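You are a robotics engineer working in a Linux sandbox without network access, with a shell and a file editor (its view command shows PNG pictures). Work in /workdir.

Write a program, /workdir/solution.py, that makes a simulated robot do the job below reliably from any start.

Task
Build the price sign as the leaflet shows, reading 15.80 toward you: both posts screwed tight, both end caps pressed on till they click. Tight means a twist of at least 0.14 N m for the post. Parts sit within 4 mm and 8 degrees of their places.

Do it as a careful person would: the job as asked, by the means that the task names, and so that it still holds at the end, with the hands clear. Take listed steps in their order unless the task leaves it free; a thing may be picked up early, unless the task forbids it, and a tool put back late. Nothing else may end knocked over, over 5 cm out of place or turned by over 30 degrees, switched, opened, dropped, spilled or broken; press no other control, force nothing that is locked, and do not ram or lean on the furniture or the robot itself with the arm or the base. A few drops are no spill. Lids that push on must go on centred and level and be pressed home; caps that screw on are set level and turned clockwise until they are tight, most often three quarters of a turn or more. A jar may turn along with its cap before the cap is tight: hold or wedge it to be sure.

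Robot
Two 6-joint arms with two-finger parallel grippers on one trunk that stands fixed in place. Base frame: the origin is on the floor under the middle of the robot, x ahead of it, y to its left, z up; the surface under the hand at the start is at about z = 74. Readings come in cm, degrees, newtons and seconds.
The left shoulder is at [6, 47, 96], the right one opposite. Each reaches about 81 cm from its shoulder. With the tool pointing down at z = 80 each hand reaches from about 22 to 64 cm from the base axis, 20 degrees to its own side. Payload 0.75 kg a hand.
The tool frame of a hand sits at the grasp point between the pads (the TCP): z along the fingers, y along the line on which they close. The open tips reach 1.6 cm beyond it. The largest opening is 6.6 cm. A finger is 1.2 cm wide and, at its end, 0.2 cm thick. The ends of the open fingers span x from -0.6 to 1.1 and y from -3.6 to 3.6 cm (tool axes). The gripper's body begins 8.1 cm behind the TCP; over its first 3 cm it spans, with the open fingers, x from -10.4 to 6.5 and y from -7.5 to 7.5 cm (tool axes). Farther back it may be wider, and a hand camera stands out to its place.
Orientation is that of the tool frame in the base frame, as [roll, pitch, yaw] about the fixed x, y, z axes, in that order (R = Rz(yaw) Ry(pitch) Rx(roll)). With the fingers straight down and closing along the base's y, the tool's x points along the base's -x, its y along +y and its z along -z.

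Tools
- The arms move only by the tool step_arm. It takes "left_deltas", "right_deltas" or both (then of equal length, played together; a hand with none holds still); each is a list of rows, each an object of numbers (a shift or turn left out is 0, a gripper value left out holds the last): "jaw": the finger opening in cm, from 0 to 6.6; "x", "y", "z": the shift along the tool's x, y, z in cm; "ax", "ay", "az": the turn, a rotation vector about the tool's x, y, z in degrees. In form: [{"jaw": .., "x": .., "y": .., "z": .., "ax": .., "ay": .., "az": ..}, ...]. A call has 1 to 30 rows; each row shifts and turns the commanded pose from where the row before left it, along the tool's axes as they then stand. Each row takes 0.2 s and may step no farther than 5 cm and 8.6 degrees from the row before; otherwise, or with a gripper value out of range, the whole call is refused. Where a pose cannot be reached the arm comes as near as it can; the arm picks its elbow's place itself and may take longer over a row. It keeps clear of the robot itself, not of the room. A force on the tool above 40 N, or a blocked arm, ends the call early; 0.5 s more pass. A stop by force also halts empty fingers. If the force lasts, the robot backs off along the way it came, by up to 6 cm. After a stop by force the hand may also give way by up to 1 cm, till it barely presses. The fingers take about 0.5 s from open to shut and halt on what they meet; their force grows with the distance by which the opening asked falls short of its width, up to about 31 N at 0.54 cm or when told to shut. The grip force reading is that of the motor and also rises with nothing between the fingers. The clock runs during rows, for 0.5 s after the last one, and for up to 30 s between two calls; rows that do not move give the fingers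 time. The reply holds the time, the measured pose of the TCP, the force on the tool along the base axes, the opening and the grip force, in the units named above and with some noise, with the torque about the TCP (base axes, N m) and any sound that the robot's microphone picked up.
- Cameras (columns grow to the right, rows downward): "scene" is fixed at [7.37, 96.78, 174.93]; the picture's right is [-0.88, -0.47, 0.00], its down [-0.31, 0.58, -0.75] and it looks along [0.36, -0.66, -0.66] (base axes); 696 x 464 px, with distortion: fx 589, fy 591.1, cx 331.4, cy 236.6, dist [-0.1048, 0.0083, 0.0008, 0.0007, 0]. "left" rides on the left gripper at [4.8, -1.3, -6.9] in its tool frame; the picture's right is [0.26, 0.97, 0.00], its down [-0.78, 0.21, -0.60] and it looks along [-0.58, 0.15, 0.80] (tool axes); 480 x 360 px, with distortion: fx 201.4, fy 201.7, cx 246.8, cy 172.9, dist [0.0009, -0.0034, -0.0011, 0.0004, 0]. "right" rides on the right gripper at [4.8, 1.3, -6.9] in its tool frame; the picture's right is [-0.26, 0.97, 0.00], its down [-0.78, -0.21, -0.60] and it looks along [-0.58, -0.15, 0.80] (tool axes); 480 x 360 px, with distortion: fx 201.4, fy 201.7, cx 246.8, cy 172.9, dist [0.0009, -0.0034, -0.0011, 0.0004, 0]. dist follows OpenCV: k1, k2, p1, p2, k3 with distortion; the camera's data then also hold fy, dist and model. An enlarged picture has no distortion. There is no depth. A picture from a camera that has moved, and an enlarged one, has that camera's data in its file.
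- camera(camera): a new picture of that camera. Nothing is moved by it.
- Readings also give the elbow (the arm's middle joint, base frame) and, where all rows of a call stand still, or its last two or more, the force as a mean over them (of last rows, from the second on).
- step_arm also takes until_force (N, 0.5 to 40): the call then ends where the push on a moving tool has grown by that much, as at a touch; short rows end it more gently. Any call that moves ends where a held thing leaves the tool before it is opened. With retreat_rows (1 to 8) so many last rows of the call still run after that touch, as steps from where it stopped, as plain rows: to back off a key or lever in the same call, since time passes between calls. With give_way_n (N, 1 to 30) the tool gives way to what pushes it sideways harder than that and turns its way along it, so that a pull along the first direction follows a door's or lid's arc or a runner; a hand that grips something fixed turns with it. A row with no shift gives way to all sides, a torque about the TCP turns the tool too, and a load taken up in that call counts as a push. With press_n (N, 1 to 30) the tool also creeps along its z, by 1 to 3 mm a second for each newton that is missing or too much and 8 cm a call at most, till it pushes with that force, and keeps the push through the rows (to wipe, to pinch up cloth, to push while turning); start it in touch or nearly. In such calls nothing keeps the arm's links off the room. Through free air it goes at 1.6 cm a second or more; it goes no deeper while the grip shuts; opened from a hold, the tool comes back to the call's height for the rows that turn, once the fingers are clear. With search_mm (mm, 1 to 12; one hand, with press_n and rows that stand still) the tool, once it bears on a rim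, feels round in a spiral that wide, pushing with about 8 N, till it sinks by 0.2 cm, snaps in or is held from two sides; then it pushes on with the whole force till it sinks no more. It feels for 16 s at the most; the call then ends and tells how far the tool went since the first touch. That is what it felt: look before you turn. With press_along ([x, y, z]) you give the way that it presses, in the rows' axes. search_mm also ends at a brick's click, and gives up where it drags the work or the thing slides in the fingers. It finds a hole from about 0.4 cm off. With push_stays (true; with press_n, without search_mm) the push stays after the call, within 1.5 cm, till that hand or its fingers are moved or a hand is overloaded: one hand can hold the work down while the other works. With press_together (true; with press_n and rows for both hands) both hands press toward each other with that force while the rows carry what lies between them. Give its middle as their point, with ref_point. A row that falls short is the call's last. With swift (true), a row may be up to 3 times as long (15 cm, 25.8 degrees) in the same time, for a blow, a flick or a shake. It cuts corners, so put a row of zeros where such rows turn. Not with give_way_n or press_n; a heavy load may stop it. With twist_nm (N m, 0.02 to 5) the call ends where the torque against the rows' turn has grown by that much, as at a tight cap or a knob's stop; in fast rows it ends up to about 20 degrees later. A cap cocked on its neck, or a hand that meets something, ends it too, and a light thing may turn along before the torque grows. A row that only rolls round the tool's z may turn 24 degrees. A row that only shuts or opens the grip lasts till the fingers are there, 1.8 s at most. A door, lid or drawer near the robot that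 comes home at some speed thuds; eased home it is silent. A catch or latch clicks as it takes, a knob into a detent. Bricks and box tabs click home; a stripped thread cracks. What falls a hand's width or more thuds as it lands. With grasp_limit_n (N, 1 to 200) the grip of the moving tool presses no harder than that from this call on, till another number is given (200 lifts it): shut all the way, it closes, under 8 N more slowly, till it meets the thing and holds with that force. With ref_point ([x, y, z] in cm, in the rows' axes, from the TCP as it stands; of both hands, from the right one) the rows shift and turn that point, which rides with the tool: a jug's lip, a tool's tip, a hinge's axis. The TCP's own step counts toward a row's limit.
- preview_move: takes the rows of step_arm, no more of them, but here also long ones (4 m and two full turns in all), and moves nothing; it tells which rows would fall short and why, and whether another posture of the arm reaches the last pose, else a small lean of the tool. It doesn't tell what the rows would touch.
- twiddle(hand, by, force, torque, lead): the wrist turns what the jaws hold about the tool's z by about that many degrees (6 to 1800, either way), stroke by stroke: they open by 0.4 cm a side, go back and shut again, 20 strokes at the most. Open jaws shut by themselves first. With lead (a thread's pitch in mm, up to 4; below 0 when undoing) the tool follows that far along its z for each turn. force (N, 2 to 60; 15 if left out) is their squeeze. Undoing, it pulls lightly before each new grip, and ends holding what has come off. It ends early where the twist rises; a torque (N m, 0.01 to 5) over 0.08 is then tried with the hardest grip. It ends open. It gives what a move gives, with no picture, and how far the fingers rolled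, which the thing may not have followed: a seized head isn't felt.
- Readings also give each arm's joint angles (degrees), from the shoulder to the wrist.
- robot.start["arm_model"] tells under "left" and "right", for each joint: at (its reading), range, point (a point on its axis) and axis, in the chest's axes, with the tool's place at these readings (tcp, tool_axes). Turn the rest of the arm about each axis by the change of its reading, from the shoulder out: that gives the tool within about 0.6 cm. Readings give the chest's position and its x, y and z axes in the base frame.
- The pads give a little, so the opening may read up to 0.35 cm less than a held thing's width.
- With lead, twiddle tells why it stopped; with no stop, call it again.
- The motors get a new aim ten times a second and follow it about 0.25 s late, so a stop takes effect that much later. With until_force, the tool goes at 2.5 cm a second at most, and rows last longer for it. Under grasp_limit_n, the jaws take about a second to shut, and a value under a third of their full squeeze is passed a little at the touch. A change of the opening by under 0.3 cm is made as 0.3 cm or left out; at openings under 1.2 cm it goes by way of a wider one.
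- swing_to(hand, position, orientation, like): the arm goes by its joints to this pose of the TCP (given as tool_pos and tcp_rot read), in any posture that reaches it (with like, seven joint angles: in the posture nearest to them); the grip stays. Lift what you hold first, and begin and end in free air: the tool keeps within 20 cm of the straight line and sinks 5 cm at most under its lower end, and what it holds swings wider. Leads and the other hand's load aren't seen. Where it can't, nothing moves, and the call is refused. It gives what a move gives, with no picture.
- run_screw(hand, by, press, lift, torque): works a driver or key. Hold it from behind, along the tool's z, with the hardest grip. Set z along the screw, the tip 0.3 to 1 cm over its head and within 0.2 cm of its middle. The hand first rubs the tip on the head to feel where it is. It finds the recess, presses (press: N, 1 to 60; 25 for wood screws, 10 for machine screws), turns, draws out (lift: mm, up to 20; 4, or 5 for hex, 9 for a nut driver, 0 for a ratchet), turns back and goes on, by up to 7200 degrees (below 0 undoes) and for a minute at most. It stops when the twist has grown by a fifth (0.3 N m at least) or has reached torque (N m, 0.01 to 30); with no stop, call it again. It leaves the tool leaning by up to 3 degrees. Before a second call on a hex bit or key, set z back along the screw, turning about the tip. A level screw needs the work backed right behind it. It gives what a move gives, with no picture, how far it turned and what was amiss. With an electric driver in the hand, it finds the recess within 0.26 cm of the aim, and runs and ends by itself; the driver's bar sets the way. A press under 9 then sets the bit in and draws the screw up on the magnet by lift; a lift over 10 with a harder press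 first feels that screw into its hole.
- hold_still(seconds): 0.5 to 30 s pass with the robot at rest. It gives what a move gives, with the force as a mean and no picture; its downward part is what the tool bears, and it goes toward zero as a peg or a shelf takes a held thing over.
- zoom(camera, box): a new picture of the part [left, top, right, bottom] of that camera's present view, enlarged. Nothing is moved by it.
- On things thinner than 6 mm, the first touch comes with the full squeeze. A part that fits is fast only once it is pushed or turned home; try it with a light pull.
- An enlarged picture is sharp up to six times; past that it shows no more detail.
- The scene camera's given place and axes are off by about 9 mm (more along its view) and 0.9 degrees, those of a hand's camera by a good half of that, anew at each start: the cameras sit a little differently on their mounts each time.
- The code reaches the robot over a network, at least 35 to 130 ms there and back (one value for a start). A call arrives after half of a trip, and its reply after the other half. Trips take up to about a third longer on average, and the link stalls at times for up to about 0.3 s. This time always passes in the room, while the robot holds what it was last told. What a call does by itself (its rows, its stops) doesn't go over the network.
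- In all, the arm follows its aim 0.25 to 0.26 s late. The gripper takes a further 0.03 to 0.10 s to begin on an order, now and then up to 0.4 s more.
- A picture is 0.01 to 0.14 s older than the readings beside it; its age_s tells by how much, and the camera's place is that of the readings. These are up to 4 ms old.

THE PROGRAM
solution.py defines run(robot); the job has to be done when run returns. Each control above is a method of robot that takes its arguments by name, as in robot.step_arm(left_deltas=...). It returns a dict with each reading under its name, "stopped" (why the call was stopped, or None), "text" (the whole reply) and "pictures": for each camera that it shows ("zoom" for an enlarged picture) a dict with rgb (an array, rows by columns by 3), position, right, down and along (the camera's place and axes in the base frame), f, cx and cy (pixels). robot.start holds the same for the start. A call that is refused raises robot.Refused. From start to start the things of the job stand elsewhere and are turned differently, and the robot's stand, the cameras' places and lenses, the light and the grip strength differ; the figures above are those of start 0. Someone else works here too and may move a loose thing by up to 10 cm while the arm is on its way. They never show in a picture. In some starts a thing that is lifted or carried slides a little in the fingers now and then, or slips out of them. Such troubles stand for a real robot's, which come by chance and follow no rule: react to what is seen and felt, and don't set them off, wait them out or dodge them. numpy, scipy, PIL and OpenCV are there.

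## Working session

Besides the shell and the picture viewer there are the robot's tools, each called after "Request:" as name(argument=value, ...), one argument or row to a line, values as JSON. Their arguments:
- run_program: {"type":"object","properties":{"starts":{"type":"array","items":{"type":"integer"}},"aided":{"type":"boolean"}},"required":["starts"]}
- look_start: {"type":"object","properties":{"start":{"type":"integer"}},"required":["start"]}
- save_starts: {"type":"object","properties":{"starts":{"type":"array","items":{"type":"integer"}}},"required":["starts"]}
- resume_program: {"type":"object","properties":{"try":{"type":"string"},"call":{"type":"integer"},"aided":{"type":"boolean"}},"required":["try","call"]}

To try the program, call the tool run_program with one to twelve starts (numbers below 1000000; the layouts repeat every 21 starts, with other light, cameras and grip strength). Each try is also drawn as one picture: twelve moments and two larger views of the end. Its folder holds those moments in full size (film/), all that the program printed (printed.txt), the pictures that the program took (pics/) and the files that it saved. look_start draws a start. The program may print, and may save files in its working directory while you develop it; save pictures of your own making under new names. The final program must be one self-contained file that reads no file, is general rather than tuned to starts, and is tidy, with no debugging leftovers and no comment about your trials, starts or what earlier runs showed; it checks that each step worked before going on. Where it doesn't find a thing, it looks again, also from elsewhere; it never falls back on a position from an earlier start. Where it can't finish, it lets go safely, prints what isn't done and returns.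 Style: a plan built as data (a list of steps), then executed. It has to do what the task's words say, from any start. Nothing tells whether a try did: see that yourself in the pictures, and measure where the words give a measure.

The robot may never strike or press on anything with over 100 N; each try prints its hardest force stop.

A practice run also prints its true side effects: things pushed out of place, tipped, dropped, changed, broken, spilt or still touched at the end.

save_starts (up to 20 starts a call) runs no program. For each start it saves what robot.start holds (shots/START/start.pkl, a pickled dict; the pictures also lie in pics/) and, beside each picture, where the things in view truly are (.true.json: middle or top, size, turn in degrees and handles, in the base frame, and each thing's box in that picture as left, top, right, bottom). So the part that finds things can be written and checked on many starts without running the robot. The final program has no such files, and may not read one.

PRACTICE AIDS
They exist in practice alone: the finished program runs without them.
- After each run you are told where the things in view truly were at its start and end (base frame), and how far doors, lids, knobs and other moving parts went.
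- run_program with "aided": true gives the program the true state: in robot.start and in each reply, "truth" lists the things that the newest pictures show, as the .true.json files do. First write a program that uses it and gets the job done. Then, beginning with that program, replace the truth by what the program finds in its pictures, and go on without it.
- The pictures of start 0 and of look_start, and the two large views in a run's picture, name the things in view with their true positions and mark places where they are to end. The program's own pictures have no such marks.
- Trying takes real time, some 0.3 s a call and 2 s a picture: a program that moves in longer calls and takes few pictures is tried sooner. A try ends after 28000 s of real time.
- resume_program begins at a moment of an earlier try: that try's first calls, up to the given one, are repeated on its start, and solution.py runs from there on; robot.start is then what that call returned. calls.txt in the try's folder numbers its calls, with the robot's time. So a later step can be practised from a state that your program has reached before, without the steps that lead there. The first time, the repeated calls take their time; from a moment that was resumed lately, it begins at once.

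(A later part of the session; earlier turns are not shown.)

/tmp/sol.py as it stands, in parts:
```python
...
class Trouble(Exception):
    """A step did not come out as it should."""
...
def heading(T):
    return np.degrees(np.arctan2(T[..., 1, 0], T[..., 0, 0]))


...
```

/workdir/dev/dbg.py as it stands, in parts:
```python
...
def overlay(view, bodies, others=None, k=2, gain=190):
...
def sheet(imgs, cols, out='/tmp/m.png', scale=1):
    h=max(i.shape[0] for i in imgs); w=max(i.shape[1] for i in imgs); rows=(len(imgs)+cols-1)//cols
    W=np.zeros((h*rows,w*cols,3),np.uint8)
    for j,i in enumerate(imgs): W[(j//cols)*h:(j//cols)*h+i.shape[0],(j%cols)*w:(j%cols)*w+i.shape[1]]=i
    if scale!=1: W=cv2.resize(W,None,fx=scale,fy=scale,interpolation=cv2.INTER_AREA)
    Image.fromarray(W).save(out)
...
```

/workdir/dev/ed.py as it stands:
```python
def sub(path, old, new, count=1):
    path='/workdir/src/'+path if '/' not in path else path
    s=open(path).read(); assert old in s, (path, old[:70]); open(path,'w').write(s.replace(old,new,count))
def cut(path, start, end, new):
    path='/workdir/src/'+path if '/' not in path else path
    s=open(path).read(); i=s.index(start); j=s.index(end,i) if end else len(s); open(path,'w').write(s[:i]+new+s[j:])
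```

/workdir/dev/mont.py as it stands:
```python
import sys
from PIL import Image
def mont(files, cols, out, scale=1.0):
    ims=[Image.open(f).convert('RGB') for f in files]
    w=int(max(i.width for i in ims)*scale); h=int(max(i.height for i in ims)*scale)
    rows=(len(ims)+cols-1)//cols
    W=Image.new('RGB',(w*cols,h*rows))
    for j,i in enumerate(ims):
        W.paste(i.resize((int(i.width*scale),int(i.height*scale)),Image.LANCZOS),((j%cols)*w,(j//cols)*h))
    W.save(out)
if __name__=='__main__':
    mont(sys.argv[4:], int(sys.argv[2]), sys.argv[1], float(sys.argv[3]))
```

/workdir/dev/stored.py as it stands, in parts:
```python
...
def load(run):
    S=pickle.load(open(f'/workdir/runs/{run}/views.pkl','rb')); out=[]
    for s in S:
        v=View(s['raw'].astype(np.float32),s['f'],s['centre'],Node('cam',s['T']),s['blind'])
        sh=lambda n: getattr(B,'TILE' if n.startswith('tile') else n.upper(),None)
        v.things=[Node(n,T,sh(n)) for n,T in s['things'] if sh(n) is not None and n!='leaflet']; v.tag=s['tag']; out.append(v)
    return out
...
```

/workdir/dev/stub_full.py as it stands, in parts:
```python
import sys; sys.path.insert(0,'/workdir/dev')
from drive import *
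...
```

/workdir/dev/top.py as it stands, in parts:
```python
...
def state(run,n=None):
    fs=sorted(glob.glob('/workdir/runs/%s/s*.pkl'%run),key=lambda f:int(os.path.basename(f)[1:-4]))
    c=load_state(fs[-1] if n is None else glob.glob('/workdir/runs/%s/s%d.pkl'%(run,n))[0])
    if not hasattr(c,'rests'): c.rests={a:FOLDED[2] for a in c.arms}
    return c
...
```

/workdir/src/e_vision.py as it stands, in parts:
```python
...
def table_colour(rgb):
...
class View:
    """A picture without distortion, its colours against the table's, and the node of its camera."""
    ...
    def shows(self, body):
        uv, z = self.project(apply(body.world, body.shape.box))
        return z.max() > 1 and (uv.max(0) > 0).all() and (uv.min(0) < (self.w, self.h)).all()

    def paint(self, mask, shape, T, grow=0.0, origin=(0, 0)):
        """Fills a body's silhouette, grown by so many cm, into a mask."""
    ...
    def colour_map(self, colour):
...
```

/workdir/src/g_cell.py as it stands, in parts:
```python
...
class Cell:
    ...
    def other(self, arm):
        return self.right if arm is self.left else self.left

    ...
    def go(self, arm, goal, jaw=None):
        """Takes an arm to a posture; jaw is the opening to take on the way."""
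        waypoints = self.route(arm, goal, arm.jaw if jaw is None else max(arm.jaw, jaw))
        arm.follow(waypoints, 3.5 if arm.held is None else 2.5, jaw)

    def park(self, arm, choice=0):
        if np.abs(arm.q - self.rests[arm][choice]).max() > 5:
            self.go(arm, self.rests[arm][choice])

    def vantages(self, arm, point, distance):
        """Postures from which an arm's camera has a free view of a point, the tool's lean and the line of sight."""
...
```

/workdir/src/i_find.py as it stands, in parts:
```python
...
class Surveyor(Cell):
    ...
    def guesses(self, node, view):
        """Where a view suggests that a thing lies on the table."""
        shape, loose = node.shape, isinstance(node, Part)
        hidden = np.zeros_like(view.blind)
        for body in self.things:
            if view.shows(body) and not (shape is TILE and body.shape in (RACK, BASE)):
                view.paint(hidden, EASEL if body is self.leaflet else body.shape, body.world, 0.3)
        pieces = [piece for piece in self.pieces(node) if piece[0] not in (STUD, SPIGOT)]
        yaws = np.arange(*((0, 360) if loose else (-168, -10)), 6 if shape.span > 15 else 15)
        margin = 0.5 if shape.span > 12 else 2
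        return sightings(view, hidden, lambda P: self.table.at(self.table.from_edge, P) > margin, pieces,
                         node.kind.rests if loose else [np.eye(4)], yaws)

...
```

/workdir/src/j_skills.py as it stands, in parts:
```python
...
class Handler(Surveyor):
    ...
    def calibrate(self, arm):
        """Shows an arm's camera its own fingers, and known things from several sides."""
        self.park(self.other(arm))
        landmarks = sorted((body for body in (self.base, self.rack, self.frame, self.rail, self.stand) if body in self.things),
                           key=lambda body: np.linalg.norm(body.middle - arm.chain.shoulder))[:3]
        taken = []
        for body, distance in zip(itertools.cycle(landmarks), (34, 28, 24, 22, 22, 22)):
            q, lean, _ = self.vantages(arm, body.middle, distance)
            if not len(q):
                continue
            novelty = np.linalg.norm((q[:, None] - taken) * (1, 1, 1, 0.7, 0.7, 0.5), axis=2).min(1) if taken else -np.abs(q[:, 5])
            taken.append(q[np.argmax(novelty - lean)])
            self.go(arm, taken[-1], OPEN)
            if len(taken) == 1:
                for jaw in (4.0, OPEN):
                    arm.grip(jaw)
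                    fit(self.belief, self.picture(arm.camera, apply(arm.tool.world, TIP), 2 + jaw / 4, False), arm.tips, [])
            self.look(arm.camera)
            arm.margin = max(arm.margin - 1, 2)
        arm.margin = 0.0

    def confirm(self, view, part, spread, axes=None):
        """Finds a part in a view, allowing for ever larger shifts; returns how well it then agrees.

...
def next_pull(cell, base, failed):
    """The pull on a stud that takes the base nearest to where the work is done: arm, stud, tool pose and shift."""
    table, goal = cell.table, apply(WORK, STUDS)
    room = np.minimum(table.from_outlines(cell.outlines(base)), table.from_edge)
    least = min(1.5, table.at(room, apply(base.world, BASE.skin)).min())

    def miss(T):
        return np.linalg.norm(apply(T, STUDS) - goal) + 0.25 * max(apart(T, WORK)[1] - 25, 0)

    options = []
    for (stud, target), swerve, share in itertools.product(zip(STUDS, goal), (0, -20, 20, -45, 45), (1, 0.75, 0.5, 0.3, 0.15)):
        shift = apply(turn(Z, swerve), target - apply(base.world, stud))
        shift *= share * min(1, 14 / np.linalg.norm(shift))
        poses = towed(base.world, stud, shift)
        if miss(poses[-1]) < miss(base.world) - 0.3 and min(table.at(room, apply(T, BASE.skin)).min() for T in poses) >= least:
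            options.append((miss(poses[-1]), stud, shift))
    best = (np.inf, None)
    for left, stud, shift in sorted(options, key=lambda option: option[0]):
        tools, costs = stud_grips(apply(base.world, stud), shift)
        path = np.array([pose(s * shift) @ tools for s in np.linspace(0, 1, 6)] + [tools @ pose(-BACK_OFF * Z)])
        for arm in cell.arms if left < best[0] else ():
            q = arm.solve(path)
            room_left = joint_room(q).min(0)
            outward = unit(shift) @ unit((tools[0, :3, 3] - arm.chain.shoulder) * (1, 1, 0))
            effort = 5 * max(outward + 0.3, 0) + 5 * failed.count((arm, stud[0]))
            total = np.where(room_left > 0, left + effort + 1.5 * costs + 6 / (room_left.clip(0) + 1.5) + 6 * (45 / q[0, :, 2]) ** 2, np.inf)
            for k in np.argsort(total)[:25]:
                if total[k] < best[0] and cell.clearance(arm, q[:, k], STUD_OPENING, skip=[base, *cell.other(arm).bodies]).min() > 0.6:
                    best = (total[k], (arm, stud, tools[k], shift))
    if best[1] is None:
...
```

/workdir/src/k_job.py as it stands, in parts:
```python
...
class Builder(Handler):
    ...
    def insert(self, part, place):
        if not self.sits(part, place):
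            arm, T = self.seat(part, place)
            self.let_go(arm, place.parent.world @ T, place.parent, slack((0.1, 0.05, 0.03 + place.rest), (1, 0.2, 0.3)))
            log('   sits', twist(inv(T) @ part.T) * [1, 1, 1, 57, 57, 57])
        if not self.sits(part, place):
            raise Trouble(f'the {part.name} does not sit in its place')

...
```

```bash
cd /workdir; cut -c1-190 runs/049_start304/log.txt | sed -n 1,75p
```

```text
## 0 find the large things call 0 cpu 1 wall 0
  v001 [7] scene f551 0.1s  (0)
   examine leaflet scene [41.43 -6.89 86.7 ] -41.0 1.0 [0.05 0.1  0.08 0.05 0.08 0.03 0.07]
   examine frame scene [ 53.46 -25.97  79.11] -88.0 1.0 [0.88 0.78 0.9  0.73 0.44 0.41 0.43 0.68 0.89 0.91]
   examine rail scene [ 61.44 -27.42  75.16] 99.0 1.0 [1.   0.59 0.5  0.99 0.42 0.59 0.3  0.52 1.   1.  ]
   examine card stand scene [ 69.31 -28.85  73.76] -89.0 1.0 [0.07 0.05 0.13 0.06 0.39 0.14 0.14 0.14 0.14 0.69]
  v002 [16] scene f551 0.5s frame:0.73 card:0.38 flash:0.53 (4)
   examine base scene [63.2   2.67 74.54] -89.0 1.0 [0.75 0.79 0.8  0.49 0.75 0.56 0.11 0.56 0.79 0.78]
== saved s1 at call 17
   cmp frame(53,-27 h-88 up1.0) d3.3 y-88; rail(61,-27 h100 up1.0) d3.2 y100; card(67,-27 h-89 up1.0) d3.6 y-90 MISSING ['rack', 'leaflet', 'left post', 'right post', 'left cap', 'right cap'
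## 1 calibrate the left arm call 18 cpu 7 wall 43
== saved s2 at call 18
## 2 calibrate the right arm call 18 cpu 7 wall 43
== saved s3 at call 22
## 3 find all parts call 22 cpu 8 wall 48
  v003 [23] scene f551 0.2s base:0.44 frame:0.75 card:0.62 flash:0.37 (5)
   examine rack scene [56.6  33.99 75.12] -90.0 1.0 [0.94 0.95]
  v004 [27] scene f551 0.1s base:0.65 frame:0.74 card:0.42 flash:0.51 (5)
  v005 [32] scene f551 0.2s card:0.69 (7)
!! TROUBLE find all parts : the left arm was stopped: left hand would fall short: row 11, 12, 14, 15, 16, 17, 18, 19, 20, 21, 22, 23 (row 11: the arm would meet the robot's body; short by 2.
  v006 [43] scene f551 0.2s card:0.62 flash:0.60 (7)
  v007 [46] scene f551 0.2s base:0.62 card:0.41 flash:0.51 (5)
!! TROUBLE find all parts : the left arm was stopped: left hand would fall short: row 20, 21, 23, 24, 25 (row 20: the arm would meet the robot's body; short by 0.6 cm and 2.0 degrees; anothe
  v008 [58] scene f551 0.2s base:0.56 card:0.67 flash:0.44 (9)
!! TROUBLE find all parts : the left arm was stopped: left hand would fall short: row 9, 10 (row 9: the arm would meet the robot's body; short by 0.4 cm and 1.0 degrees; another posture of t
  v009 [69] scene f551 0.2s base:0.56 (7)
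  v010 [72] scene f551 0.1s base:0.61 card:0.41 flash:0.48 (5)
  v011 [75] scene f551 0.2s base:0.57 (6)
  v012 [78] scene f551 0.3s base:0.61 card:0.40 flash:0.49 (5)
!! TROUBLE find all parts : not found: left post, right post, left cap, right cap
  v013 [83] scene f551 0.2s base:0.45 (5)
   examine left post scene [ 40.98 -11.05  75.38] -164.0 0.0 [0.98 0.82 0.98 0.97 0.8  0.58 0.57 0.69 0.98 0.98]
   examine right post scene [35.07 16.13 75.37] 155.0 -0.0 [0.82 0.58 0.95 0.74 0.72 0.56 0.62 0.4  0.95 0.94]
   examine left cap scene [50.51 -6.46 75.09] 60.0 1.0 [1.   0.96 0.96 0.9  0.62 0.5  0.34 0.96 0.96 1.  ]
  v014 [89] scene f551 0.2s rack:0.41 base:0.66 card:0.40 flash:0.48 (9)
   examine right cap scene [47.24  7.37 75.08] 0.0 1.0 [1.   0.95 1.   1.   0.46 0.62 0.54 0.56 1.   1.  ]
  v015 [95] right f197 0.2s base:0.58 (6)
   examine left post right [ 39.84 -11.78  75.36] -129.0 0.0 [0.96 0.85 0.71 0.71 0.96 0.55 0.84 0.57 0.96 0.96]
  v016 [103] left f197 0.1s frame:0.71 (5)
   examine right post left [33.95 15.78 75.29] -48.0 0.0 [0.97 0.63 0.97 0.76 0.97 0.66 0.97 0.97]
  v017 [111] right f197 0.9s base:0.67 frame:0.73 card stand:0.69 card:0.41 flash:0.57 (10)
   examine left cap right [48.89 -6.89 75.1 ] 66.0 1.0 [0.96 0.96]
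  v018 [119] left f197 0.4s base:0.44 (7)
   examine right cap left [45.58  7.21 75.13] -3.0 1.0 [0.98 0.98]
  v019 [127] right f197 0.4s card:0.47 (7)
   examine rail right [ 59.45 -27.2   75.4 ] 100.0 1.0 [0.91 0.47 0.44 0.92 0.33 0.57 0.3  0.37 0.91 0.92]
  v020 [130] right f197 0.4s base:0.74 card:0.60 (7)
   examine frame right [ 51.8  -26.67  79.62] -88.0 1.0 [0.9  0.82 0.4  0.34 0.71 0.91 0.39 0.38 0.89 0.92]
  v021 [134] right f197 0.3s card:0.53 (8)
   examine left post right [ 39.18 -11.17  75.28] 42.0 -0.0 [0.93 0.73 0.93 0.73 0.93 0.85 0.93 0.56 0.93 0.93]
  v022 [138] right f197 0.7s base:0.71 frame:0.69 card stand:0.27 card:0.37 (10)
   examine left cap right [48.58 -6.51 75.09] 77.0 1.0 [0.99 0.77 0.83 0.64 0.43 0.39 0.38 0.24 0.75 0.99]
  v023 [146] left f197 1.0s base:0.56 rail:0.73 card stand:0.74 card:0.44 left post:0.64 stud:0.08 (11)
   examine right cap left [45.41  7.65 75.13] -1.0 1.0 [0.92 0.92]
  v024 [150] left f197 0.2s  (4)
   examine right post left [33.42 16.36 75.31] -170.0 -0.0 [0.94 0.48 0.29 0.46 0.95]
== saved s4 at call 151
   cmp base(61,4 h-90 up1.0) d1.8 y-90; frame(52,-26 h-88 up1.0) d1.9 y-88; rail(59,-27 h100 up1.0) d2.0 y100; card(65,-27 h-89 up1.0) d2.3 y-90; left post(33,16 h114 up-0.0) d1.4 y114; righ
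## 4 read the tiles call 152 cpu 26 wall 233
  v025 [157] scene f2505 0.5s  (8)
   read [4 3 1 5 6 0 7 2] [0.88 0.92 0.92 0.91 0.91 0.92 0.91 0.97]
== saved s5 at call 157
## 5 lay the left cap ready call 157 cpu 26 wall 241
  v026 [162] left f197 0.3s  (4)
  v027 [164] left f359 0.2s  (1)
   jaw 2.1 2.2 lean 7.5262480251679325 skew 0.0 q [  48.   49.   73.   -7.   53. -146.] at [-0.42  0.11  2.1 ]
  v028 [168] left f197 0.3s right post:0.63 left cap:0.96 (5)
  v029 [171] left f197 0.9s left post:0.37 left cap:1.00 (5)
  v030 [173] left f197 0.4s left cap:0.93 (3)
  v031 [178] left f197 0.5s  (7)
== saved s6 at call 178
## 6 lay the right cap ready call 178 cpu 30 wall 282
  v032 [185] right f197 0.6s base:0.32 (5)
  v033 [185] right f197 0.5s spigot:0.75 (5)
  v034 [185] right f197 0.4s  (5)
```

```bash
cd /workdir; ls runs/049_start304/pics | head -12; rm -f /tmp/m.png; python3 - <<'E'
import sys,glob
from PIL import Image
fs=sorted(glob.glob('/workdir/runs/049_start304/pics/*.png'))[:12]
print(fs)
E
python3 dev/mont.py /tmp/m.png 2 1 runs/049_start304/pics/000_scene.png runs/049_start304/v/001.jpg runs/049_start304/v/002.jpg runs/049_start304/v/003.jpg; sed -n 1,114p src/c_kinematics.py | grep -n "LEAST\|MOST\|TRUNK\|PLATFORM" ; grep -n "TRUNK\|PLATFORM\|PEDESTAL\|LEAFLET\|EASEL" src/b_shapes.py
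```

```text
000_left.json
000_left.png
000_right.json
000_right.png
000_scene.json
000_scene.png
008_zoom.json
008_zoom.png
009_zoom.json
009_zoom.png
010_zoom.json
010_zoom.png
['/workdir/runs/049_start304/pics/000_left.png', '/workdir/runs/049_start304/pics/000_right.png', '/workdir/runs/049_start304/pics/000_scene.png', '/workdir/runs/049_start304/pics/008_zoom.png', '/workdir/runs/049_start304/pics/009_zoom.png', '/workdir/runs/049_start304/pics/010_zoom.png', '/workdir/runs/049_start304/pics/012_zoom.png', '/workdir/runs/049_start304/pics/013_zoom.png', '/workdir/runs/049_start304/pics/019_zoom.png', '/workdir/runs/049_start304/pics/020_zoom.png', '/workdir/runs/049_start304/pics/021_scene.png', '/workdir/runs/049_start304/pics/027_zoom.png']
5:LEAST, MOST = np.array([-120, -80, 20, -150, 12, -170]), np.array([120, 68, 155, 150, 122, 170])
15:TRUNK = Shape('black', [slab(30, 40, TABLE, 150, -5)], step=5)
16:PLATFORM = Shape('black', [slab(15, 10, TABLE, 83.4, 10, y) for y in range(-55, 60, 10)], step=5)
114:    return np.nan_to_num(np.minimum(q - LEAST, MOST - q).min(-1), nan=-99.0)
171:LEAFLET = Shape('printed', [((-21, 21, 0, 0.4, 0), (-21, 21, 15.1, 15.5, 26.3))], step=0.5,
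173:EASEL = Shape('grey', [((-21, 21, 0, 19, 0), (-21, 21, 15.1, 15.5, 26.3))], step=5)
```

View /tmp/m.png

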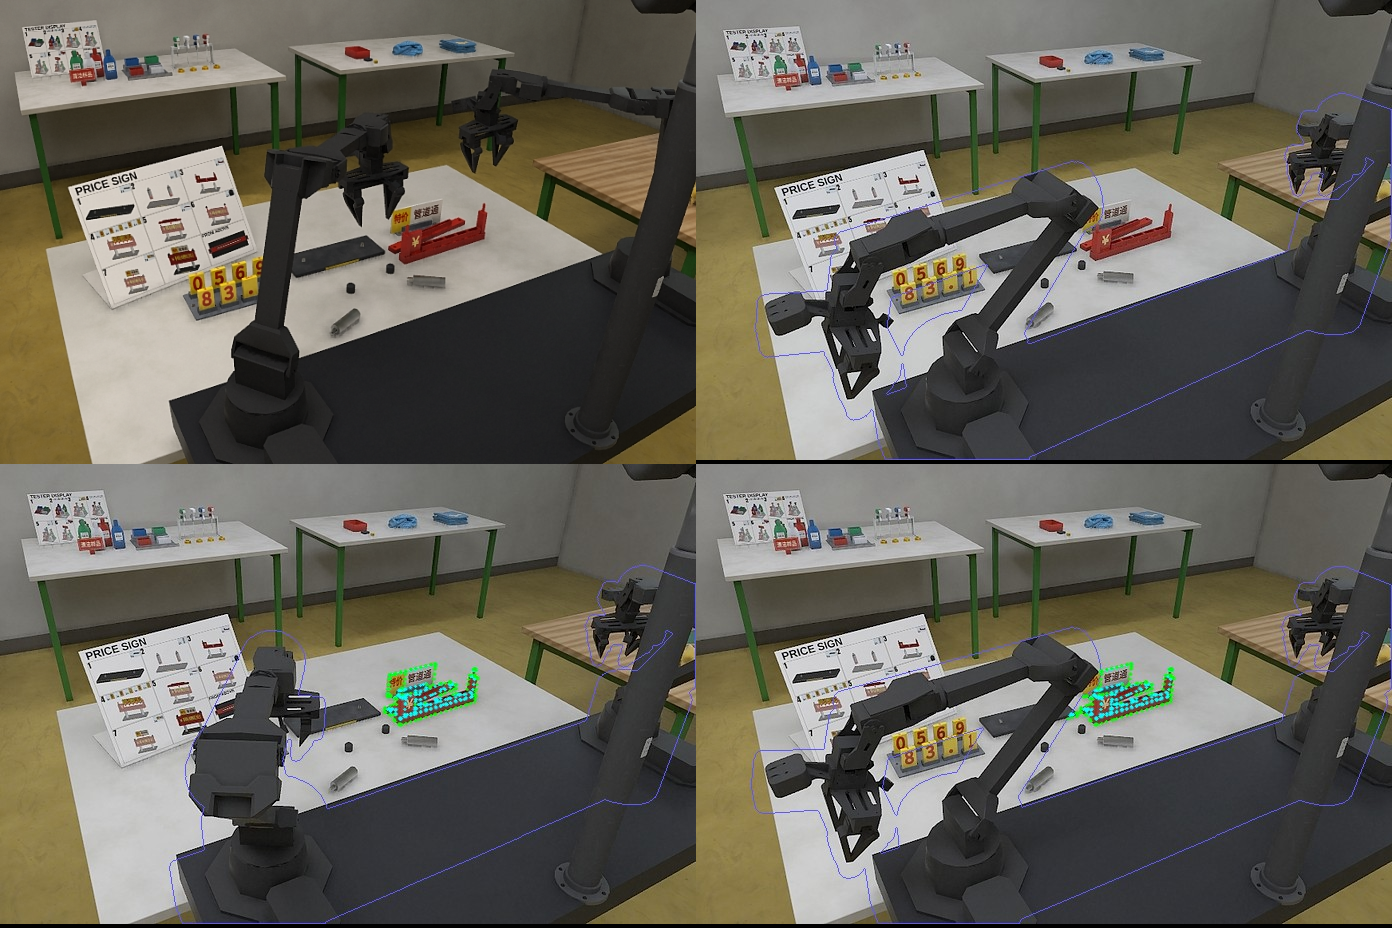

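```bash
cd /workdir; cat dev/dbg.py; cat dev/top.py | head -30; sed -n 150,173p src/b_shapes.py; grep -n "def colour_map" -A28 src/e_vision.py; cat runs/049_start304/calls.txt | head -20 | cut -c1-150
```

```text
"""development helpers: logging, overlays, truth"""
import sys, pickle, os, time
sys.path.insert(0,'/workdir/src')
from g_cell import *
from PIL import Image
np.set_printoptions(precision=2,suppress=True,linewidth=200)
LOG=[None]
def log(*a):
    if LOG[0] is None: LOG[0]=open('log.txt','a')
    print(*a,file=LOG[0],flush=True)
def overlay(view, bodies, others=None, k=2, gain=190):
    img=np.clip((view.raw.clip(0)**0.75)*gain,0,255).astype(np.uint8)
    img=cv2.resize(img,None,fx=k,fy=k,interpolation=cv2.INTER_CUBIC)
    if view.blind.any():
        cs,_=cv2.findContours(cv2.resize(view.blind,None,fx=k,fy=k,interpolation=cv2.INTER_NEAREST),cv2.RETR_LIST,cv2.CHAIN_APPROX_SIMPLE)
        cv2.drawContours(img,cs,-1,(90,90,255),1)
    bodies=[b for b in bodies if view.shows(b)]
    for b in bodies:
        p=Edges(view,b,bodies if others is None else others,gap=5,most=2000)
        for uv,o in zip(p.uv,p.outer):
            x,y=(uv+0.5)*k-0.5
            cv2.circle(img,(int(round(x*8)),int(round(y*8))),8,(0,255,0) if o else (0,255,255),-1,cv2.LINE_AA,3)
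    return img
def sheet(imgs, cols, out='/tmp/m.png', scale=1):
    h=max(i.shape[0] for i in imgs); w=max(i.shape[1] for i in imgs); rows=(len(imgs)+cols-1)//cols
    W=np.zeros((h*rows,w*cols,3),np.uint8)
    for j,i in enumerate(imgs): W[(j//cols)*h:(j//cols)*h+i.shape[0],(j%cols)*w:(j%cols)*w+i.shape[1]]=i
    if scale!=1: W=cv2.resize(W,None,fx=scale,fy=scale,interpolation=cv2.INTER_AREA)
    Image.fromarray(W).save(out)
class Spy:
    """wraps the robot: counts calls, keeps the last reply"""
    def __init__(s,robot): s.robot=robot; s.start=robot.start; s.Refused=robot.Refused; s.n=0; s.last=robot.start; s.truth={}
    def __getattr__(s,name):
        f=getattr(s.robot,name)
        def g(**kw):
            s.n+=1; r=f(**kw); s.last=r
            if r.get('truth'): s.truth=r['truth']
            if r.get('stopped') or name in ('twiddle',) or 'press_n' in kw or 'heard' in r.get('text','') or 'click' in r.get('text','') or 'thud' in r.get('text','') or r.get('sound'):
                log(f'  [{s.n} {name}]', {k:v for k,v in kw.items() if 'deltas' not in k}, (r.get('stopped') or '')[:90], '|', [l for l in r['text'].split('\n') if not l.startswith(('left','right','chest','stopped'))])
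            return r
        return g
NV=[0]
def instrument(cls):
    old=cls.take_in
    def take_in(self,view):
        t=time.time(); marks=old(self,view); NV[0]+=1
        os.makedirs('v',exist_ok=True)
        Image.fromarray(overlay(view,self.things,k=1)).save(f'v/{NV[0]:03d}.jpg',quality=90)
        log(f'  v{NV[0]:03d} [{self.robot.n}] {view.camera.name} f{view.f:.0f} %.1fs'%(time.time()-t),' '.join(f'{b.name}:{m:.2f}' for b,m in marks.items() if m<0.75 or b.parent in [a.tool for a in self.arms]),'(%d)'%len(marks))
        return marks
    cls.take_in=take_in

import builtins; builtins.log=log
def save_state(c,name):
    r=c.robot; n=r.n; c.robot=None
    for a in c.arms: a.robot=None
    import io
    class P(pickle.Pickler):
        def persistent_id(self,o): return SHARED.get(id(o))
    with open(f'{name}.pkl','wb') as f: P(f).dump((n,c))
    c.robot=r
    for a in c.arms: a.robot=r
    log(f'== saved {name} at call {n}')
def shared():
    import h_grasps as H
    d={k:v for k,v in vars(H).items() if isinstance(v,H.Shape)}; d.update({'K'+k:v for k,v in H.KINDS.items()}); return d
class _S(dict):
    def get(s,i):
        if not s: s.update({id(v):k for k,v in shared().items()})
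        return dict.get(s,i)
SHARED=_S()
def load_state(path,robot=None):
    d=shared()
    class U(pickle.Unpickler):
        def persistent_load(self,k): return d[k]
    n,c=U(open(path,'rb')).load(); c.robot=robot
    for a in c.arms: a.robot=robot
    if robot is not None: robot.n=n
    return c
def trace_moves():
    old=Arm.nudge
    def nudge(s,T,*a):
        b=s.tool.at-T[:3,3]; old(s,T,*a); log(f'     nudge [{s.robot.n}]',b,'->',s.tool.at-T[:3,3],'%.1f deg'%apart(T,s.tool.world)[1],'F',s.force)
    Arm.nudge=nudge
    og=Arm.glide
    def glide(s,T,*a):
        og(s,T,*a); log(f'     glide [{s.robot.n}]',s.tool.at-T[:3,3],'%.1f deg'%apart(T,s.tool.world)[1],'F',s.force)
    Arm.glide=glide
"""top-down plan of a belief"""
from drive import *
def top(c,extra=(),k=5,box=(15,90,-55,60)):
    x0,x1,y0,y1=box; im=np.full(((x1-x0)*k,(y1-y0)*k,3),235,np.uint8)
    def px(P): return np.c_[(y1-P[:,1])*k,(x1-P[:,0])*k].astype(np.int32)
    col={'red':(200,40,40),'black':(30,30,30),'metal':(130,140,170),'yellow':(230,200,0),'grey':(150,150,150),'white':(255,255,255),'printed':(190,210,190)}
    for b in sorted(c.things,key=lambda b:b.middle[2]):
        for h in b.shape.hulls: cv2.fillConvexPoly(im,cv2.convexHull(px(apply(b.world,h))),col[b.shape.colour])
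    for P,cl in extra:
        for p in px(P): cv2.circle(im,tuple(map(int,p)),1,cl,-1)
    for x in range(20,x1,10):
        for y in range(-50,y1,10): cv2.circle(im,tuple(map(int,px(np.array([[x,y]]))[0])),1,(0,0,255),-1)
    return im
def state(run,n=None):
    fs=sorted(glob.glob('/workdir/runs/%s/s*.pkl'%run),key=lambda f:int(os.path.basename(f)[1:-4]))
    c=load_state(fs[-1] if n is None else glob.glob('/workdir/runs/%s/s%d.pkl'%(run,n))[0])
    if not hasattr(c,'rests'): c.rests={a:FOLDED[2] for a in c.arms}
    return c
if __name__=='__main__':
    sheet([top(state(r)) for r in sys.argv[1:]],2)

BASE = Shape('black', [slab(27, 10, 0, 0.25, taper=-0.25), slab(27, 10, 0.25, 1.15), slab(27, 10, 1.15, BASE_TOP, taper=0.25)])
STUD = Shape('metal', lathes=[(0, 0, [(0, 0.4), (0.95, 0.4), (1.1, 0.28)])], step=0.1)
SPIGOT = Shape('metal', lathes=[(0, 0, [(POST_TOP, 0.6), (9.3, 0.6), (9.6, 0.4)])])
POST = Shape('metal', lathes=[(0, 0, [(0, 1.25), (POST_TOP, 1.25), *SPIGOT.lathes[0][2]])], holes=[(0, 0, 0, 0.45, -1)])
CAP = Shape('glossy black', lathes=[(0, 0, [(0, 1.1), (1.8, 1.1), (2.2, 0.65)])], step=0.12)
TILE = Shape('yellow', [slab(3.6, 1.0, 0, 6.2)])
CARD = Shape('white', [slab(18, 0.5, 0, 7.5)])
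FLASH = Shape('yellow', [slab(6, 0.04, 0, 7.5, -6, -0.26)])
STAND = Shape('grey', [slab(15, 3.6, 0, STAND_TOP)] + [slab(11, 0.6, STAND_TOP, 2.0, y=s * 0.65) for s in (-1, 1)])
RACK = Shape('grey', [slab(23.2, 10.8, 0, RACK_TOP)]
             + [b for x, y in RACK_SLOTS for b in pocket(3.8, 1.2, 0.25, RACK_TOP, 1.7, x, y)],
             bulk=[slab(23.2, 10.8, 0, RACK_TOP)] + [slab(20.6, 1.7, 0, 1.7, y=y) for y in (-3.5, 3.5)], step=0.3)
FRAME = Shape('red', [slab(29, 2.8, 0, BEAM_TOP), slab(4.0, 1.0, BEAM_TOP, 8.35, -10.8)]
              + [slab(1.3, 2.4, BEAM_TOP, UPRIGHT_TOP, s * PIN_X) for s in (-1, 1)]
              + [slab(21.5, 0.22, BEAM_TOP, POCKET_TOP, SLOT_X[2], s * 0.74) for s in (-1, 1)]
              + [slab(0.55, 1.26, BEAM_TOP, POCKET_TOP, x + 2.15) for x in SLOT_X[:4]]
              + [slab(0.2, 1.26, BEAM_TOP, POCKET_TOP, SLOT_X[2] + s * 10.65) for s in (-1, 1)],
              lathes=[(s * PIN_X, 0, [(UPRIGHT_TOP, 0.4), (10.7, 0.4), (11.1, 0.22)]) for s in (-1, 1)])
RAIL = Shape('red', [slab(29.4, 2.8, 0, RAIL_TOP)] + pocket(18.25, 0.7, 0.25, RAIL_TOP, 2.8),
             holes=[(s * PIN_X, 0, RAIL_TOP, 0.47, 1) for s in (-1, 1)])
LEAFLET = Shape('printed', [((-21, 21, 0, 0.4, 0), (-21, 21, 15.1, 15.5, 26.3))], step=0.5,
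                bulk=[slab(42, 19 - y, 0, (y + 1.5) * 1.74, y=(19 + y) / 2) for y in np.arange(0, 15, 1.5)])
EASEL = Shape('grey', [((-21, 21, 0, 19, 0), (-21, 21, 15.1, 15.5, 26.3))], step=5)
86:    def colour_map(self, colour):
87-        if colour == 'printed':
88-            grey = self.colours.min(2)
89-            paper = cv2.morphologyEx(grey, cv2.MORPH_CLOSE, np.ones((int(self.f / 45) | 1,) * 2))
90-            ink = soft(1 - grey / (paper + 0.01), 0.07, 0.14) * soft(paper, 0.5, 0.7)
91-            return cv2.morphologyEx(ink, cv2.MORPH_CLOSE, cv2.getStructuringElement(cv2.MORPH_ELLIPSE, (int(self.f / 13) | 1,) * 2))
92-        m = likeness(colour, self.colours)
93-        return m * (1 - soft(self.colours.mean(2), 0.6, 0.95)) if colour == 'metal' else m
94-
95-
96-class Edges:
97-    """The points of a body's edges that a view should show, about gap pixels apart."""
98-
99-    def __init__(self, view, body, others, gap=4.0, most=300):
100-        self.view, self.body = view, body
101-        W, eye = body.world, view.camera.at
102-        S = body.shape.seen_from(apply(inv(W), eye))
103-        P = apply(W, S[:, :3])
104-        uv, z = view.project(P)
105-        tangent, outward = (view.project(P + 0.02 * S[:, k:k + 3] @ W[:3, :3].T)[0] - uv for k in (3, 6))
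106-        n = unit(tangent[:, ::-1] * (1, -1))
107-        n *= np.sign((outward * n).sum(1) + 1e-9)[:, None]
108-        keep = np.flatnonzero(view.open_at(uv) & (z > 1.5) & (np.linalg.norm(tangent, axis=1) * z / view.f > 0.004))
109-        cells = np.c_[np.floor(uv[keep] / gap), np.round(n[keep] * 1.2), S[keep, 9]] @ (1, 1e3, 1e6, 1e7, 1e8)
110-        keep = keep[np.unique(cells, return_index=True)[1]]
111-        keep = keep[::len(keep) // (3 * most) + 1]
112-        free, nearest, alike = np.ones(len(keep), bool), np.full(len(keep), np.inf), np.zeros(len(keep), bool)
113-        beside = view.rays(uv[keep] + 2.5 * n[keep]) * z[keep, None]
114-        for other in {body, *others} if len(keep) else ():
1 0.9 s swing_to
2 1.7 s swing_to
3 1.8 s preview_move
4 7.8 s step_arm
5 8.0 s preview_move
6 11.6 s step_arm
7 11.7 s zoom
8 12.7 s zoom
9 14.6 s zoom
10 15.4 s zoom
11 16.3 s zoom
12 17.1 s preview_move
13 23.7 s step_arm
14 23.8 s preview_move
15 25.2 s step_arm
16 25.3 s zoom
17 26.5 s zoom
18 27.1 s camera
19 27.4 s preview_move
20 34.0 s step_arm
```

```bash
cd /workdir; grep -l "robot's body" runs/04*/log.txt runs/048*/printed.txt | tr '\n' ' '; echo; ls runs/049_start304/pics/*.png | sed -n 4,12p | tr '\n' ' '; cat > /tmp/t.py <<'E'
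import sys; sys.path.insert(0,'/workdir/dev')
from top import *
import json
c=state('049_start304',1)
def view_of(f):
    j=json.load(open(f[:-4]+'.json')); rgb=np.array(Image.open(f).convert('RGB'))
    print({k:j[k] for k in j if k in('f','cx','cy','fx')},rgb.shape)
    view=View(rgb/table_colour(rgb),j.get('f',j.get('fx')),(j['cx'],j['cy']),c.scene)
    view.paint(view.blind, PLATFORM, c.platform.world, 0.8)
    for arm in c.arms:
        for body in arm.bodies:
            if view.shows(body): view.paint(view.blind, body.shape, body.world, 0.8)
    return view
v=view_of('/workdir/runs/049_start304/pics/019_zoom.png')
m=v.colour_map('printed')
g=c.guesses(c.leaflet,v); print(len(g),[ (T[:3,3],heading(T)) for T in g[:3]])
t=(c.table.from_edge>0.5).astype(np.uint8)[::-1,::-1]*255
sheet([overlay(v,c.things,k=1),np.repeat((m*255).astype(np.uint8)[...,None],3,2),np.repeat(cv2.resize(t,None,fx=2,fy=2)[...,None],3,2)],2)
for n in range(100,121):
    for t in json.load(open(glob.glob('/workdir/shots/%d/**/*scene*.true.json'%n,recursive=True)[0])):
        if 'leaf' in t['name'] or 'sheet' in t['name'] or 'instr' in t['name']: print(n,t)
E
python3 /tmp/t.py 2>&1 | cut -c1-220 | tail -30
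```

```text
runs/049_start304/log.txt 
runs/049_start304/pics/008_zoom.png runs/049_start304/pics/009_zoom.png runs/049_start304/pics/010_zoom.png runs/049_start304/pics/012_zoom.png runs/049_start304/pics/013_zoom.png runs/049_start304/pics/019_zoom.png runs/049_start304/pics/020_zoom.png runs/049_start304/pics/021_scene.png runs/049_start304/pics/027_zoom.png {'f': 550.8, 'cx': 330.6, 'cy': 235.0} (460, 696, 3)
0 []
Traceback (most recent call last):
  File "/tmp/t.py", line 21, in <module>
    if 'leaf' in t['name'] or 'sheet' in t['name'] or 'instr' in t['name']: print(n,t)
                 ~^^^^^^^^
TypeError: string indices must be integers, not 'str'
```

View /tmp/m.png

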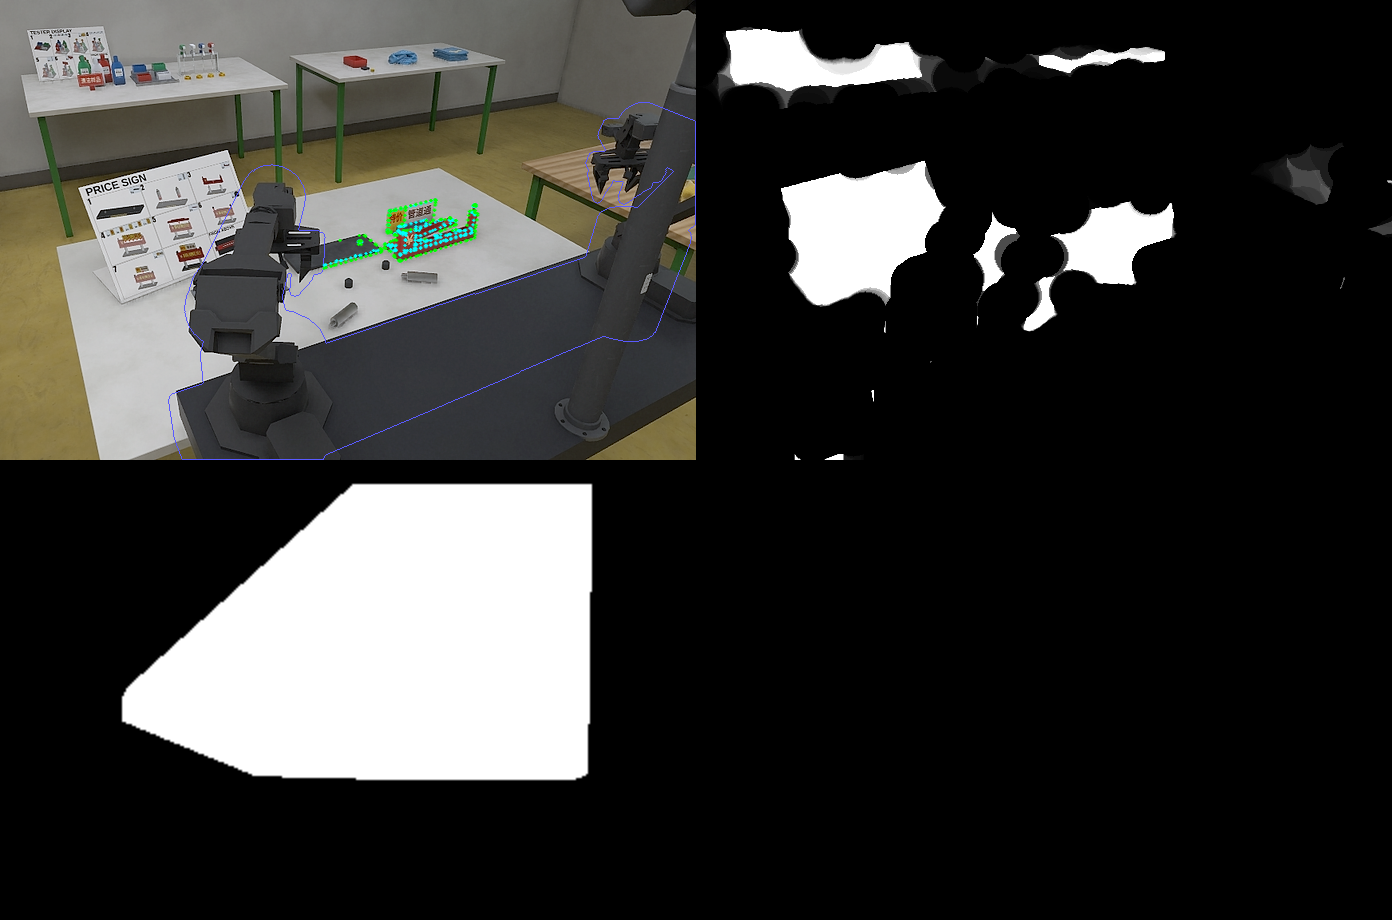

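```bash
cd /workdir; cat > /tmp/e.py <<'E'
import sys; sys.path.insert(0,'/workdir/dev')
from ed import *
sub('src/i_find.py',"""        margin = 0.5 if shape.span > 12 else 2
""","""        margin = -1 if node is self.leaflet else 0.5 if shape.span > 12 else 2
""")
sub('src/g_cell.py',"""        options = []
        for arm in self.arms:
            if arm.held is None:
                q, lean, sights = self.vantages(arm, point, distance)
                costs = drawback(sights) + 0.5 * lean + 0.15 * np.abs(q - arm.q).max(1) + self.random.uniform(0, 8, len(q))
                options += zip(costs, itertools.repeat(arm), q)
        if not options:
            return None
        _, arm, q = min(options, key=lambda option: option[0])
        self.park(self.other(arm))
        self.go(arm, q, OPEN)
        return arm.camera
""","""        for farther in (1, 1.5):
            options = []
            for arm in self.arms:
                if arm.held is None:
                    q, lean, sights = self.vantages(arm, point, farther * distance)
                    costs = drawback(sights) + 0.5 * lean + 0.15 * np.abs(q - arm.q).max(1) + self.random.uniform(0, 8, len(q))
                    options += zip(costs, itertools.repeat(arm), q)
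            if options:
                _, arm, q = min(options, key=lambda option: option[0])
                self.park(self.other(arm))
                self.go(arm, q, OPEN)
                return arm.camera
        return None
""")
sub('src/j_skills.py',"""            arm.margin = max(arm.margin - 1, 2)
        arm.margin = 0.0
""","""            arm.margin = max(arm.margin - 1, 2)
        if len(taken) < 2:
            raise Trouble(f'the {arm.side} arm finds no place to look from')
        arm.margin = 0.0
""")
E
python3 /tmp/e.py; sed -i 's/^for n in range(100.*/sys.exit()/; /json.load(open(glob/d; /leaf. in t/d' /tmp/t.py; python3 /tmp/t.py; cut -c1-200 runs/049_start309/log.txt | sed -n 118,172p
```

```text
{'f': 550.8, 'cx': 330.6, 'cy': 235.0} (460, 696, 3)
232 [(array([68.63, 42.61, 74.  ]), np.float64(-71.99999999990784)), (array([68.25, 43.  , 74.  ]), np.float64(-89.9999999998854)), (array([68.92, 41.85, 74.  ]), np.float64(-65.99999999991661))]
== saved s17 at call 221
## 17 draw the base within reach call 221 cpu 38 wall 364
  v054 [226] left f197 0.2s frame:0.69 (6)
      ends base left 19 1.0
  v055 [228] left f337 0.1s  (2)
   drag [-0.48 -0.45  0.15] [-2.76 -2.75 -0.08] [  9.6   7.  -11.6] 0.73
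   drag [1.27 0.79 0.18] [-3.65 -3.3  -0.2 ] [ 3.  23.1  9.5] 0.73
  [237 step_arm] {} stopped in row 26 (left hand): the force on the tool passed its limit at 40 N (the reading | ['time_s: 366.4', 'stops so far: 1, the hardest at 40 N']
  v056 [242] scene f1618 1.4s stud:0.30 (11)
  v057 [242] scene f1618 2.3s stud:0.00 (11)
  v058 [242] scene f1618 2.5s stud:0.00 (11)
  v059 [243] left f197 0.6s frame:0.71 card:0.22 stud:0.21 (7)
  v060 [243] left f197 1.1s base:0.67 frame:0.71 card:0.26 stud:0.22 (7)
  v061 [243] left f197 1.4s frame:0.71 card:0.22 stud:0.33 (7)
      ends base left 13 0.0
  v062 [244] scene f1716 1.0s stud:0.21 (11)
      ends base scene 3 None
!! TROUBLE draw the base within reach : the base is not where it was
  v063 [251] scene f551 1.3s card:0.60 flash:0.59 tile "0":0.72 tile "8":0.67 (13)
   examine base scene [53.06  7.43 74.69] -99.0 1.0 [0.98 0.98 0.78 0.59 0.98 0.76 0.77 0.98 0.84 0.75]
  v064 [255] left f197 0.2s  (3)
      ends base left 23 0.9565217391304348
  v065 [257] left f341 0.1s  (2)
   drag [ 0.03  0.69 -0.01] [-1.84 -1.91 -0.26] [25.4  2.  -5.6] 0.73
   drag [ 0.1   0.47 -0.04] [-1.92 -2.24 -0.23] [19.4  7.6 -4.6] 0.73
   drag [-0.26 -0.52  0.04] [-1.74 -1.88 -0.26] [16.   4.4 -8.5] 0.76
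  [267 step_arm] {} stopped in row 10 (left hand): the held thing left the tool; the commanded pose is now the | ['time_s: 407.4', 'stops so far: 1, the hardest at 40 N']
  v066 [272] scene f1594 0.3s base:0.13 stud:0.10 stud:0.37 (13)
  v067 [272] scene f1594 0.4s base:0.71 stud:0.30 stud:0.29 (13)
  v068 [272] scene f1594 0.6s base:0.73 stud:0.24 stud:0.13 (13)
  v069 [273] left f197 0.2s stud:0.23 (2)
  v070 [273] left f197 0.1s stud:0.33 (2)
  v071 [273] left f197 0.1s stud:0.41 (2)
      ends base left 13 0.0
  v072 [274] scene f1700 0.7s base:0.71 tile "9":0.72 stud:0.29 stud:0.27 (13)
      ends base scene 15 0.009703160980885911
!! TROUBLE draw the base within reach : the base is not where it was
  v073 [281] scene f551 0.3s card:0.69 flash:0.57 tile "0":0.60 tile "8":0.73 (13)
   examine base scene [47.29  5.98 74.7 ] -73.0 1.0 [0.76 0.76 0.59 0.81 0.78 0.77 0.79 0.63 0.78 0.82]
  v074 [287] right f197 0.0s stud:0.66 (2)
      ends base right 12 1.0
  v075 [289] right f382 0.0s stud:0.68 (2)
   drag [-0.02 -0.35  0.4 ] [-2.08  1.04 -0.6 ] [25.   8.9 -6.9] 0.78
  [295 step_arm] {} stopped in row 8 (right hand): the held thing left the tool; the commanded pose is now the | ['time_s: 441.7', 'stops so far: 1, the hardest at 40 N']
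  v076 [300] scene f1609 0.3s base:0.00 (11)
  v077 [300] scene f1609 0.2s  (11)
  v078 [301] right f197 0.1s stud:0.11 (3)
  v079 [301] right f197 0.1s stud:0.11 (3)
  v080 [301] right f197 0.1s stud:0.11 (3)
      ends base right 12 0.0
  v081 [302] scene f1714 0.2s rack:0.73 (11)
      ends base scene 0 None
!! TROUBLE draw the base within reach : the base is not where it was
  v082 [311] scene f551 0.3s card:0.72 flash:0.59 tile "0":0.52 (13)
   examine base scene [45.46  5.27 74.7 ] -82.0 1.0 [0.81 0.83 0.6  0.81 0.82 0.63 0.82 0.77 0.83 0.83]
```

```bash
cd /workdir/runs/049_start309; rm -f /tmp/m.png; python3 ../../dev/mont.py /tmp/m.png 3 0.72 v/056.jpg v/061.jpg v/062.jpg v/068.jpg v/071.jpg v/072.jpg v/077.jpg v/080.jpg v/081.jpg; cut -c1-200 log.txt | sed -n 172,200p
```

```text
   examine base scene [45.46  5.27 74.7 ] -82.0 1.0 [0.81 0.83 0.6  0.81 0.82 0.63 0.82 0.77 0.83 0.83]
  v083 [317] right f197 0.1s  (2)
      ends base right 13 1.0
  v084 [319] right f373 0.0s  (2)
   drag [-0.31 -0.27  0.03] [-1.83  0.93 -0.32] [23.7  9.6 -6.6] 0.73
   drag [-0.03 -0.02  0.  ] [-1.81  0.94 -0.33] [18.5  5.2 -7.4] 0.72
   drag [-0.16  0.3   0.02] [-1.7   0.74 -0.34] [ 20.4   8.6 -10. ] 0.73
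   drag [-0.37  0.46  0.01] [-1.44  0.42 -0.35] [21.  12.2 -9.7] 0.73
  v085 [333] scene f1576 0.3s  (11)
  v086 [334] right f197 0.0s  (2)
      ends base right 20 0.9880976438522339
  pull right 9.0 [-10.74  -1.89  -0.  ] pred err [ 0.09 -0.12 -0.   -0.    0.01  1.28] [38.88  3.21 74.  ] -111.51077112713654
  v087 [339] left f197 0.1s  (3)
      ends base left 15 0.97354496717453
  v088 [341] left f344 0.0s  (2)
   drag [ 0.02  0.68 -0.07] [-1.65 -0.88 -0.26] [21.8 -3.6 -6.4] 0.73
   drag [-0.09  0.35 -0.07] [-1.58 -1.13 -0.21] [17.7  2.7 -7.2] 0.73
  v089 [351] scene f1575 0.2s  (13)
  v090 [352] left f197 0.1s  (2)
      ends base left 12 1.0
  pull left -9.0 [-6.18  0.91  0.  ] pred err [-0.14 -0.11 -0.   -0.   -0.01 -1.45] [35.18  4.09 74.  ] -94.88201999672928
  v091 [359] right f197 0.0s  (2)
      ends base right 26 0.9615384615384616
  v092 [361] right f371 0.0s  (2)
   drag [ 0.05 -0.17  0.05] [ 1.37 -1.54 -0.21] [ 1.2 25.1 -9.5] 0.73
  v093 [369] scene f1567 0.2s  (13)
  v094 [370] right f197 0.0s  (2)
      ends base right 29 0.966163158416748
  pull right 9.0 [ 0.34 -0.78  0.  ] pred err [-0.13  0.03  0.   -0.   -0.    0.11] [35.38  3.19 74.  ] -93.27885978706347
```

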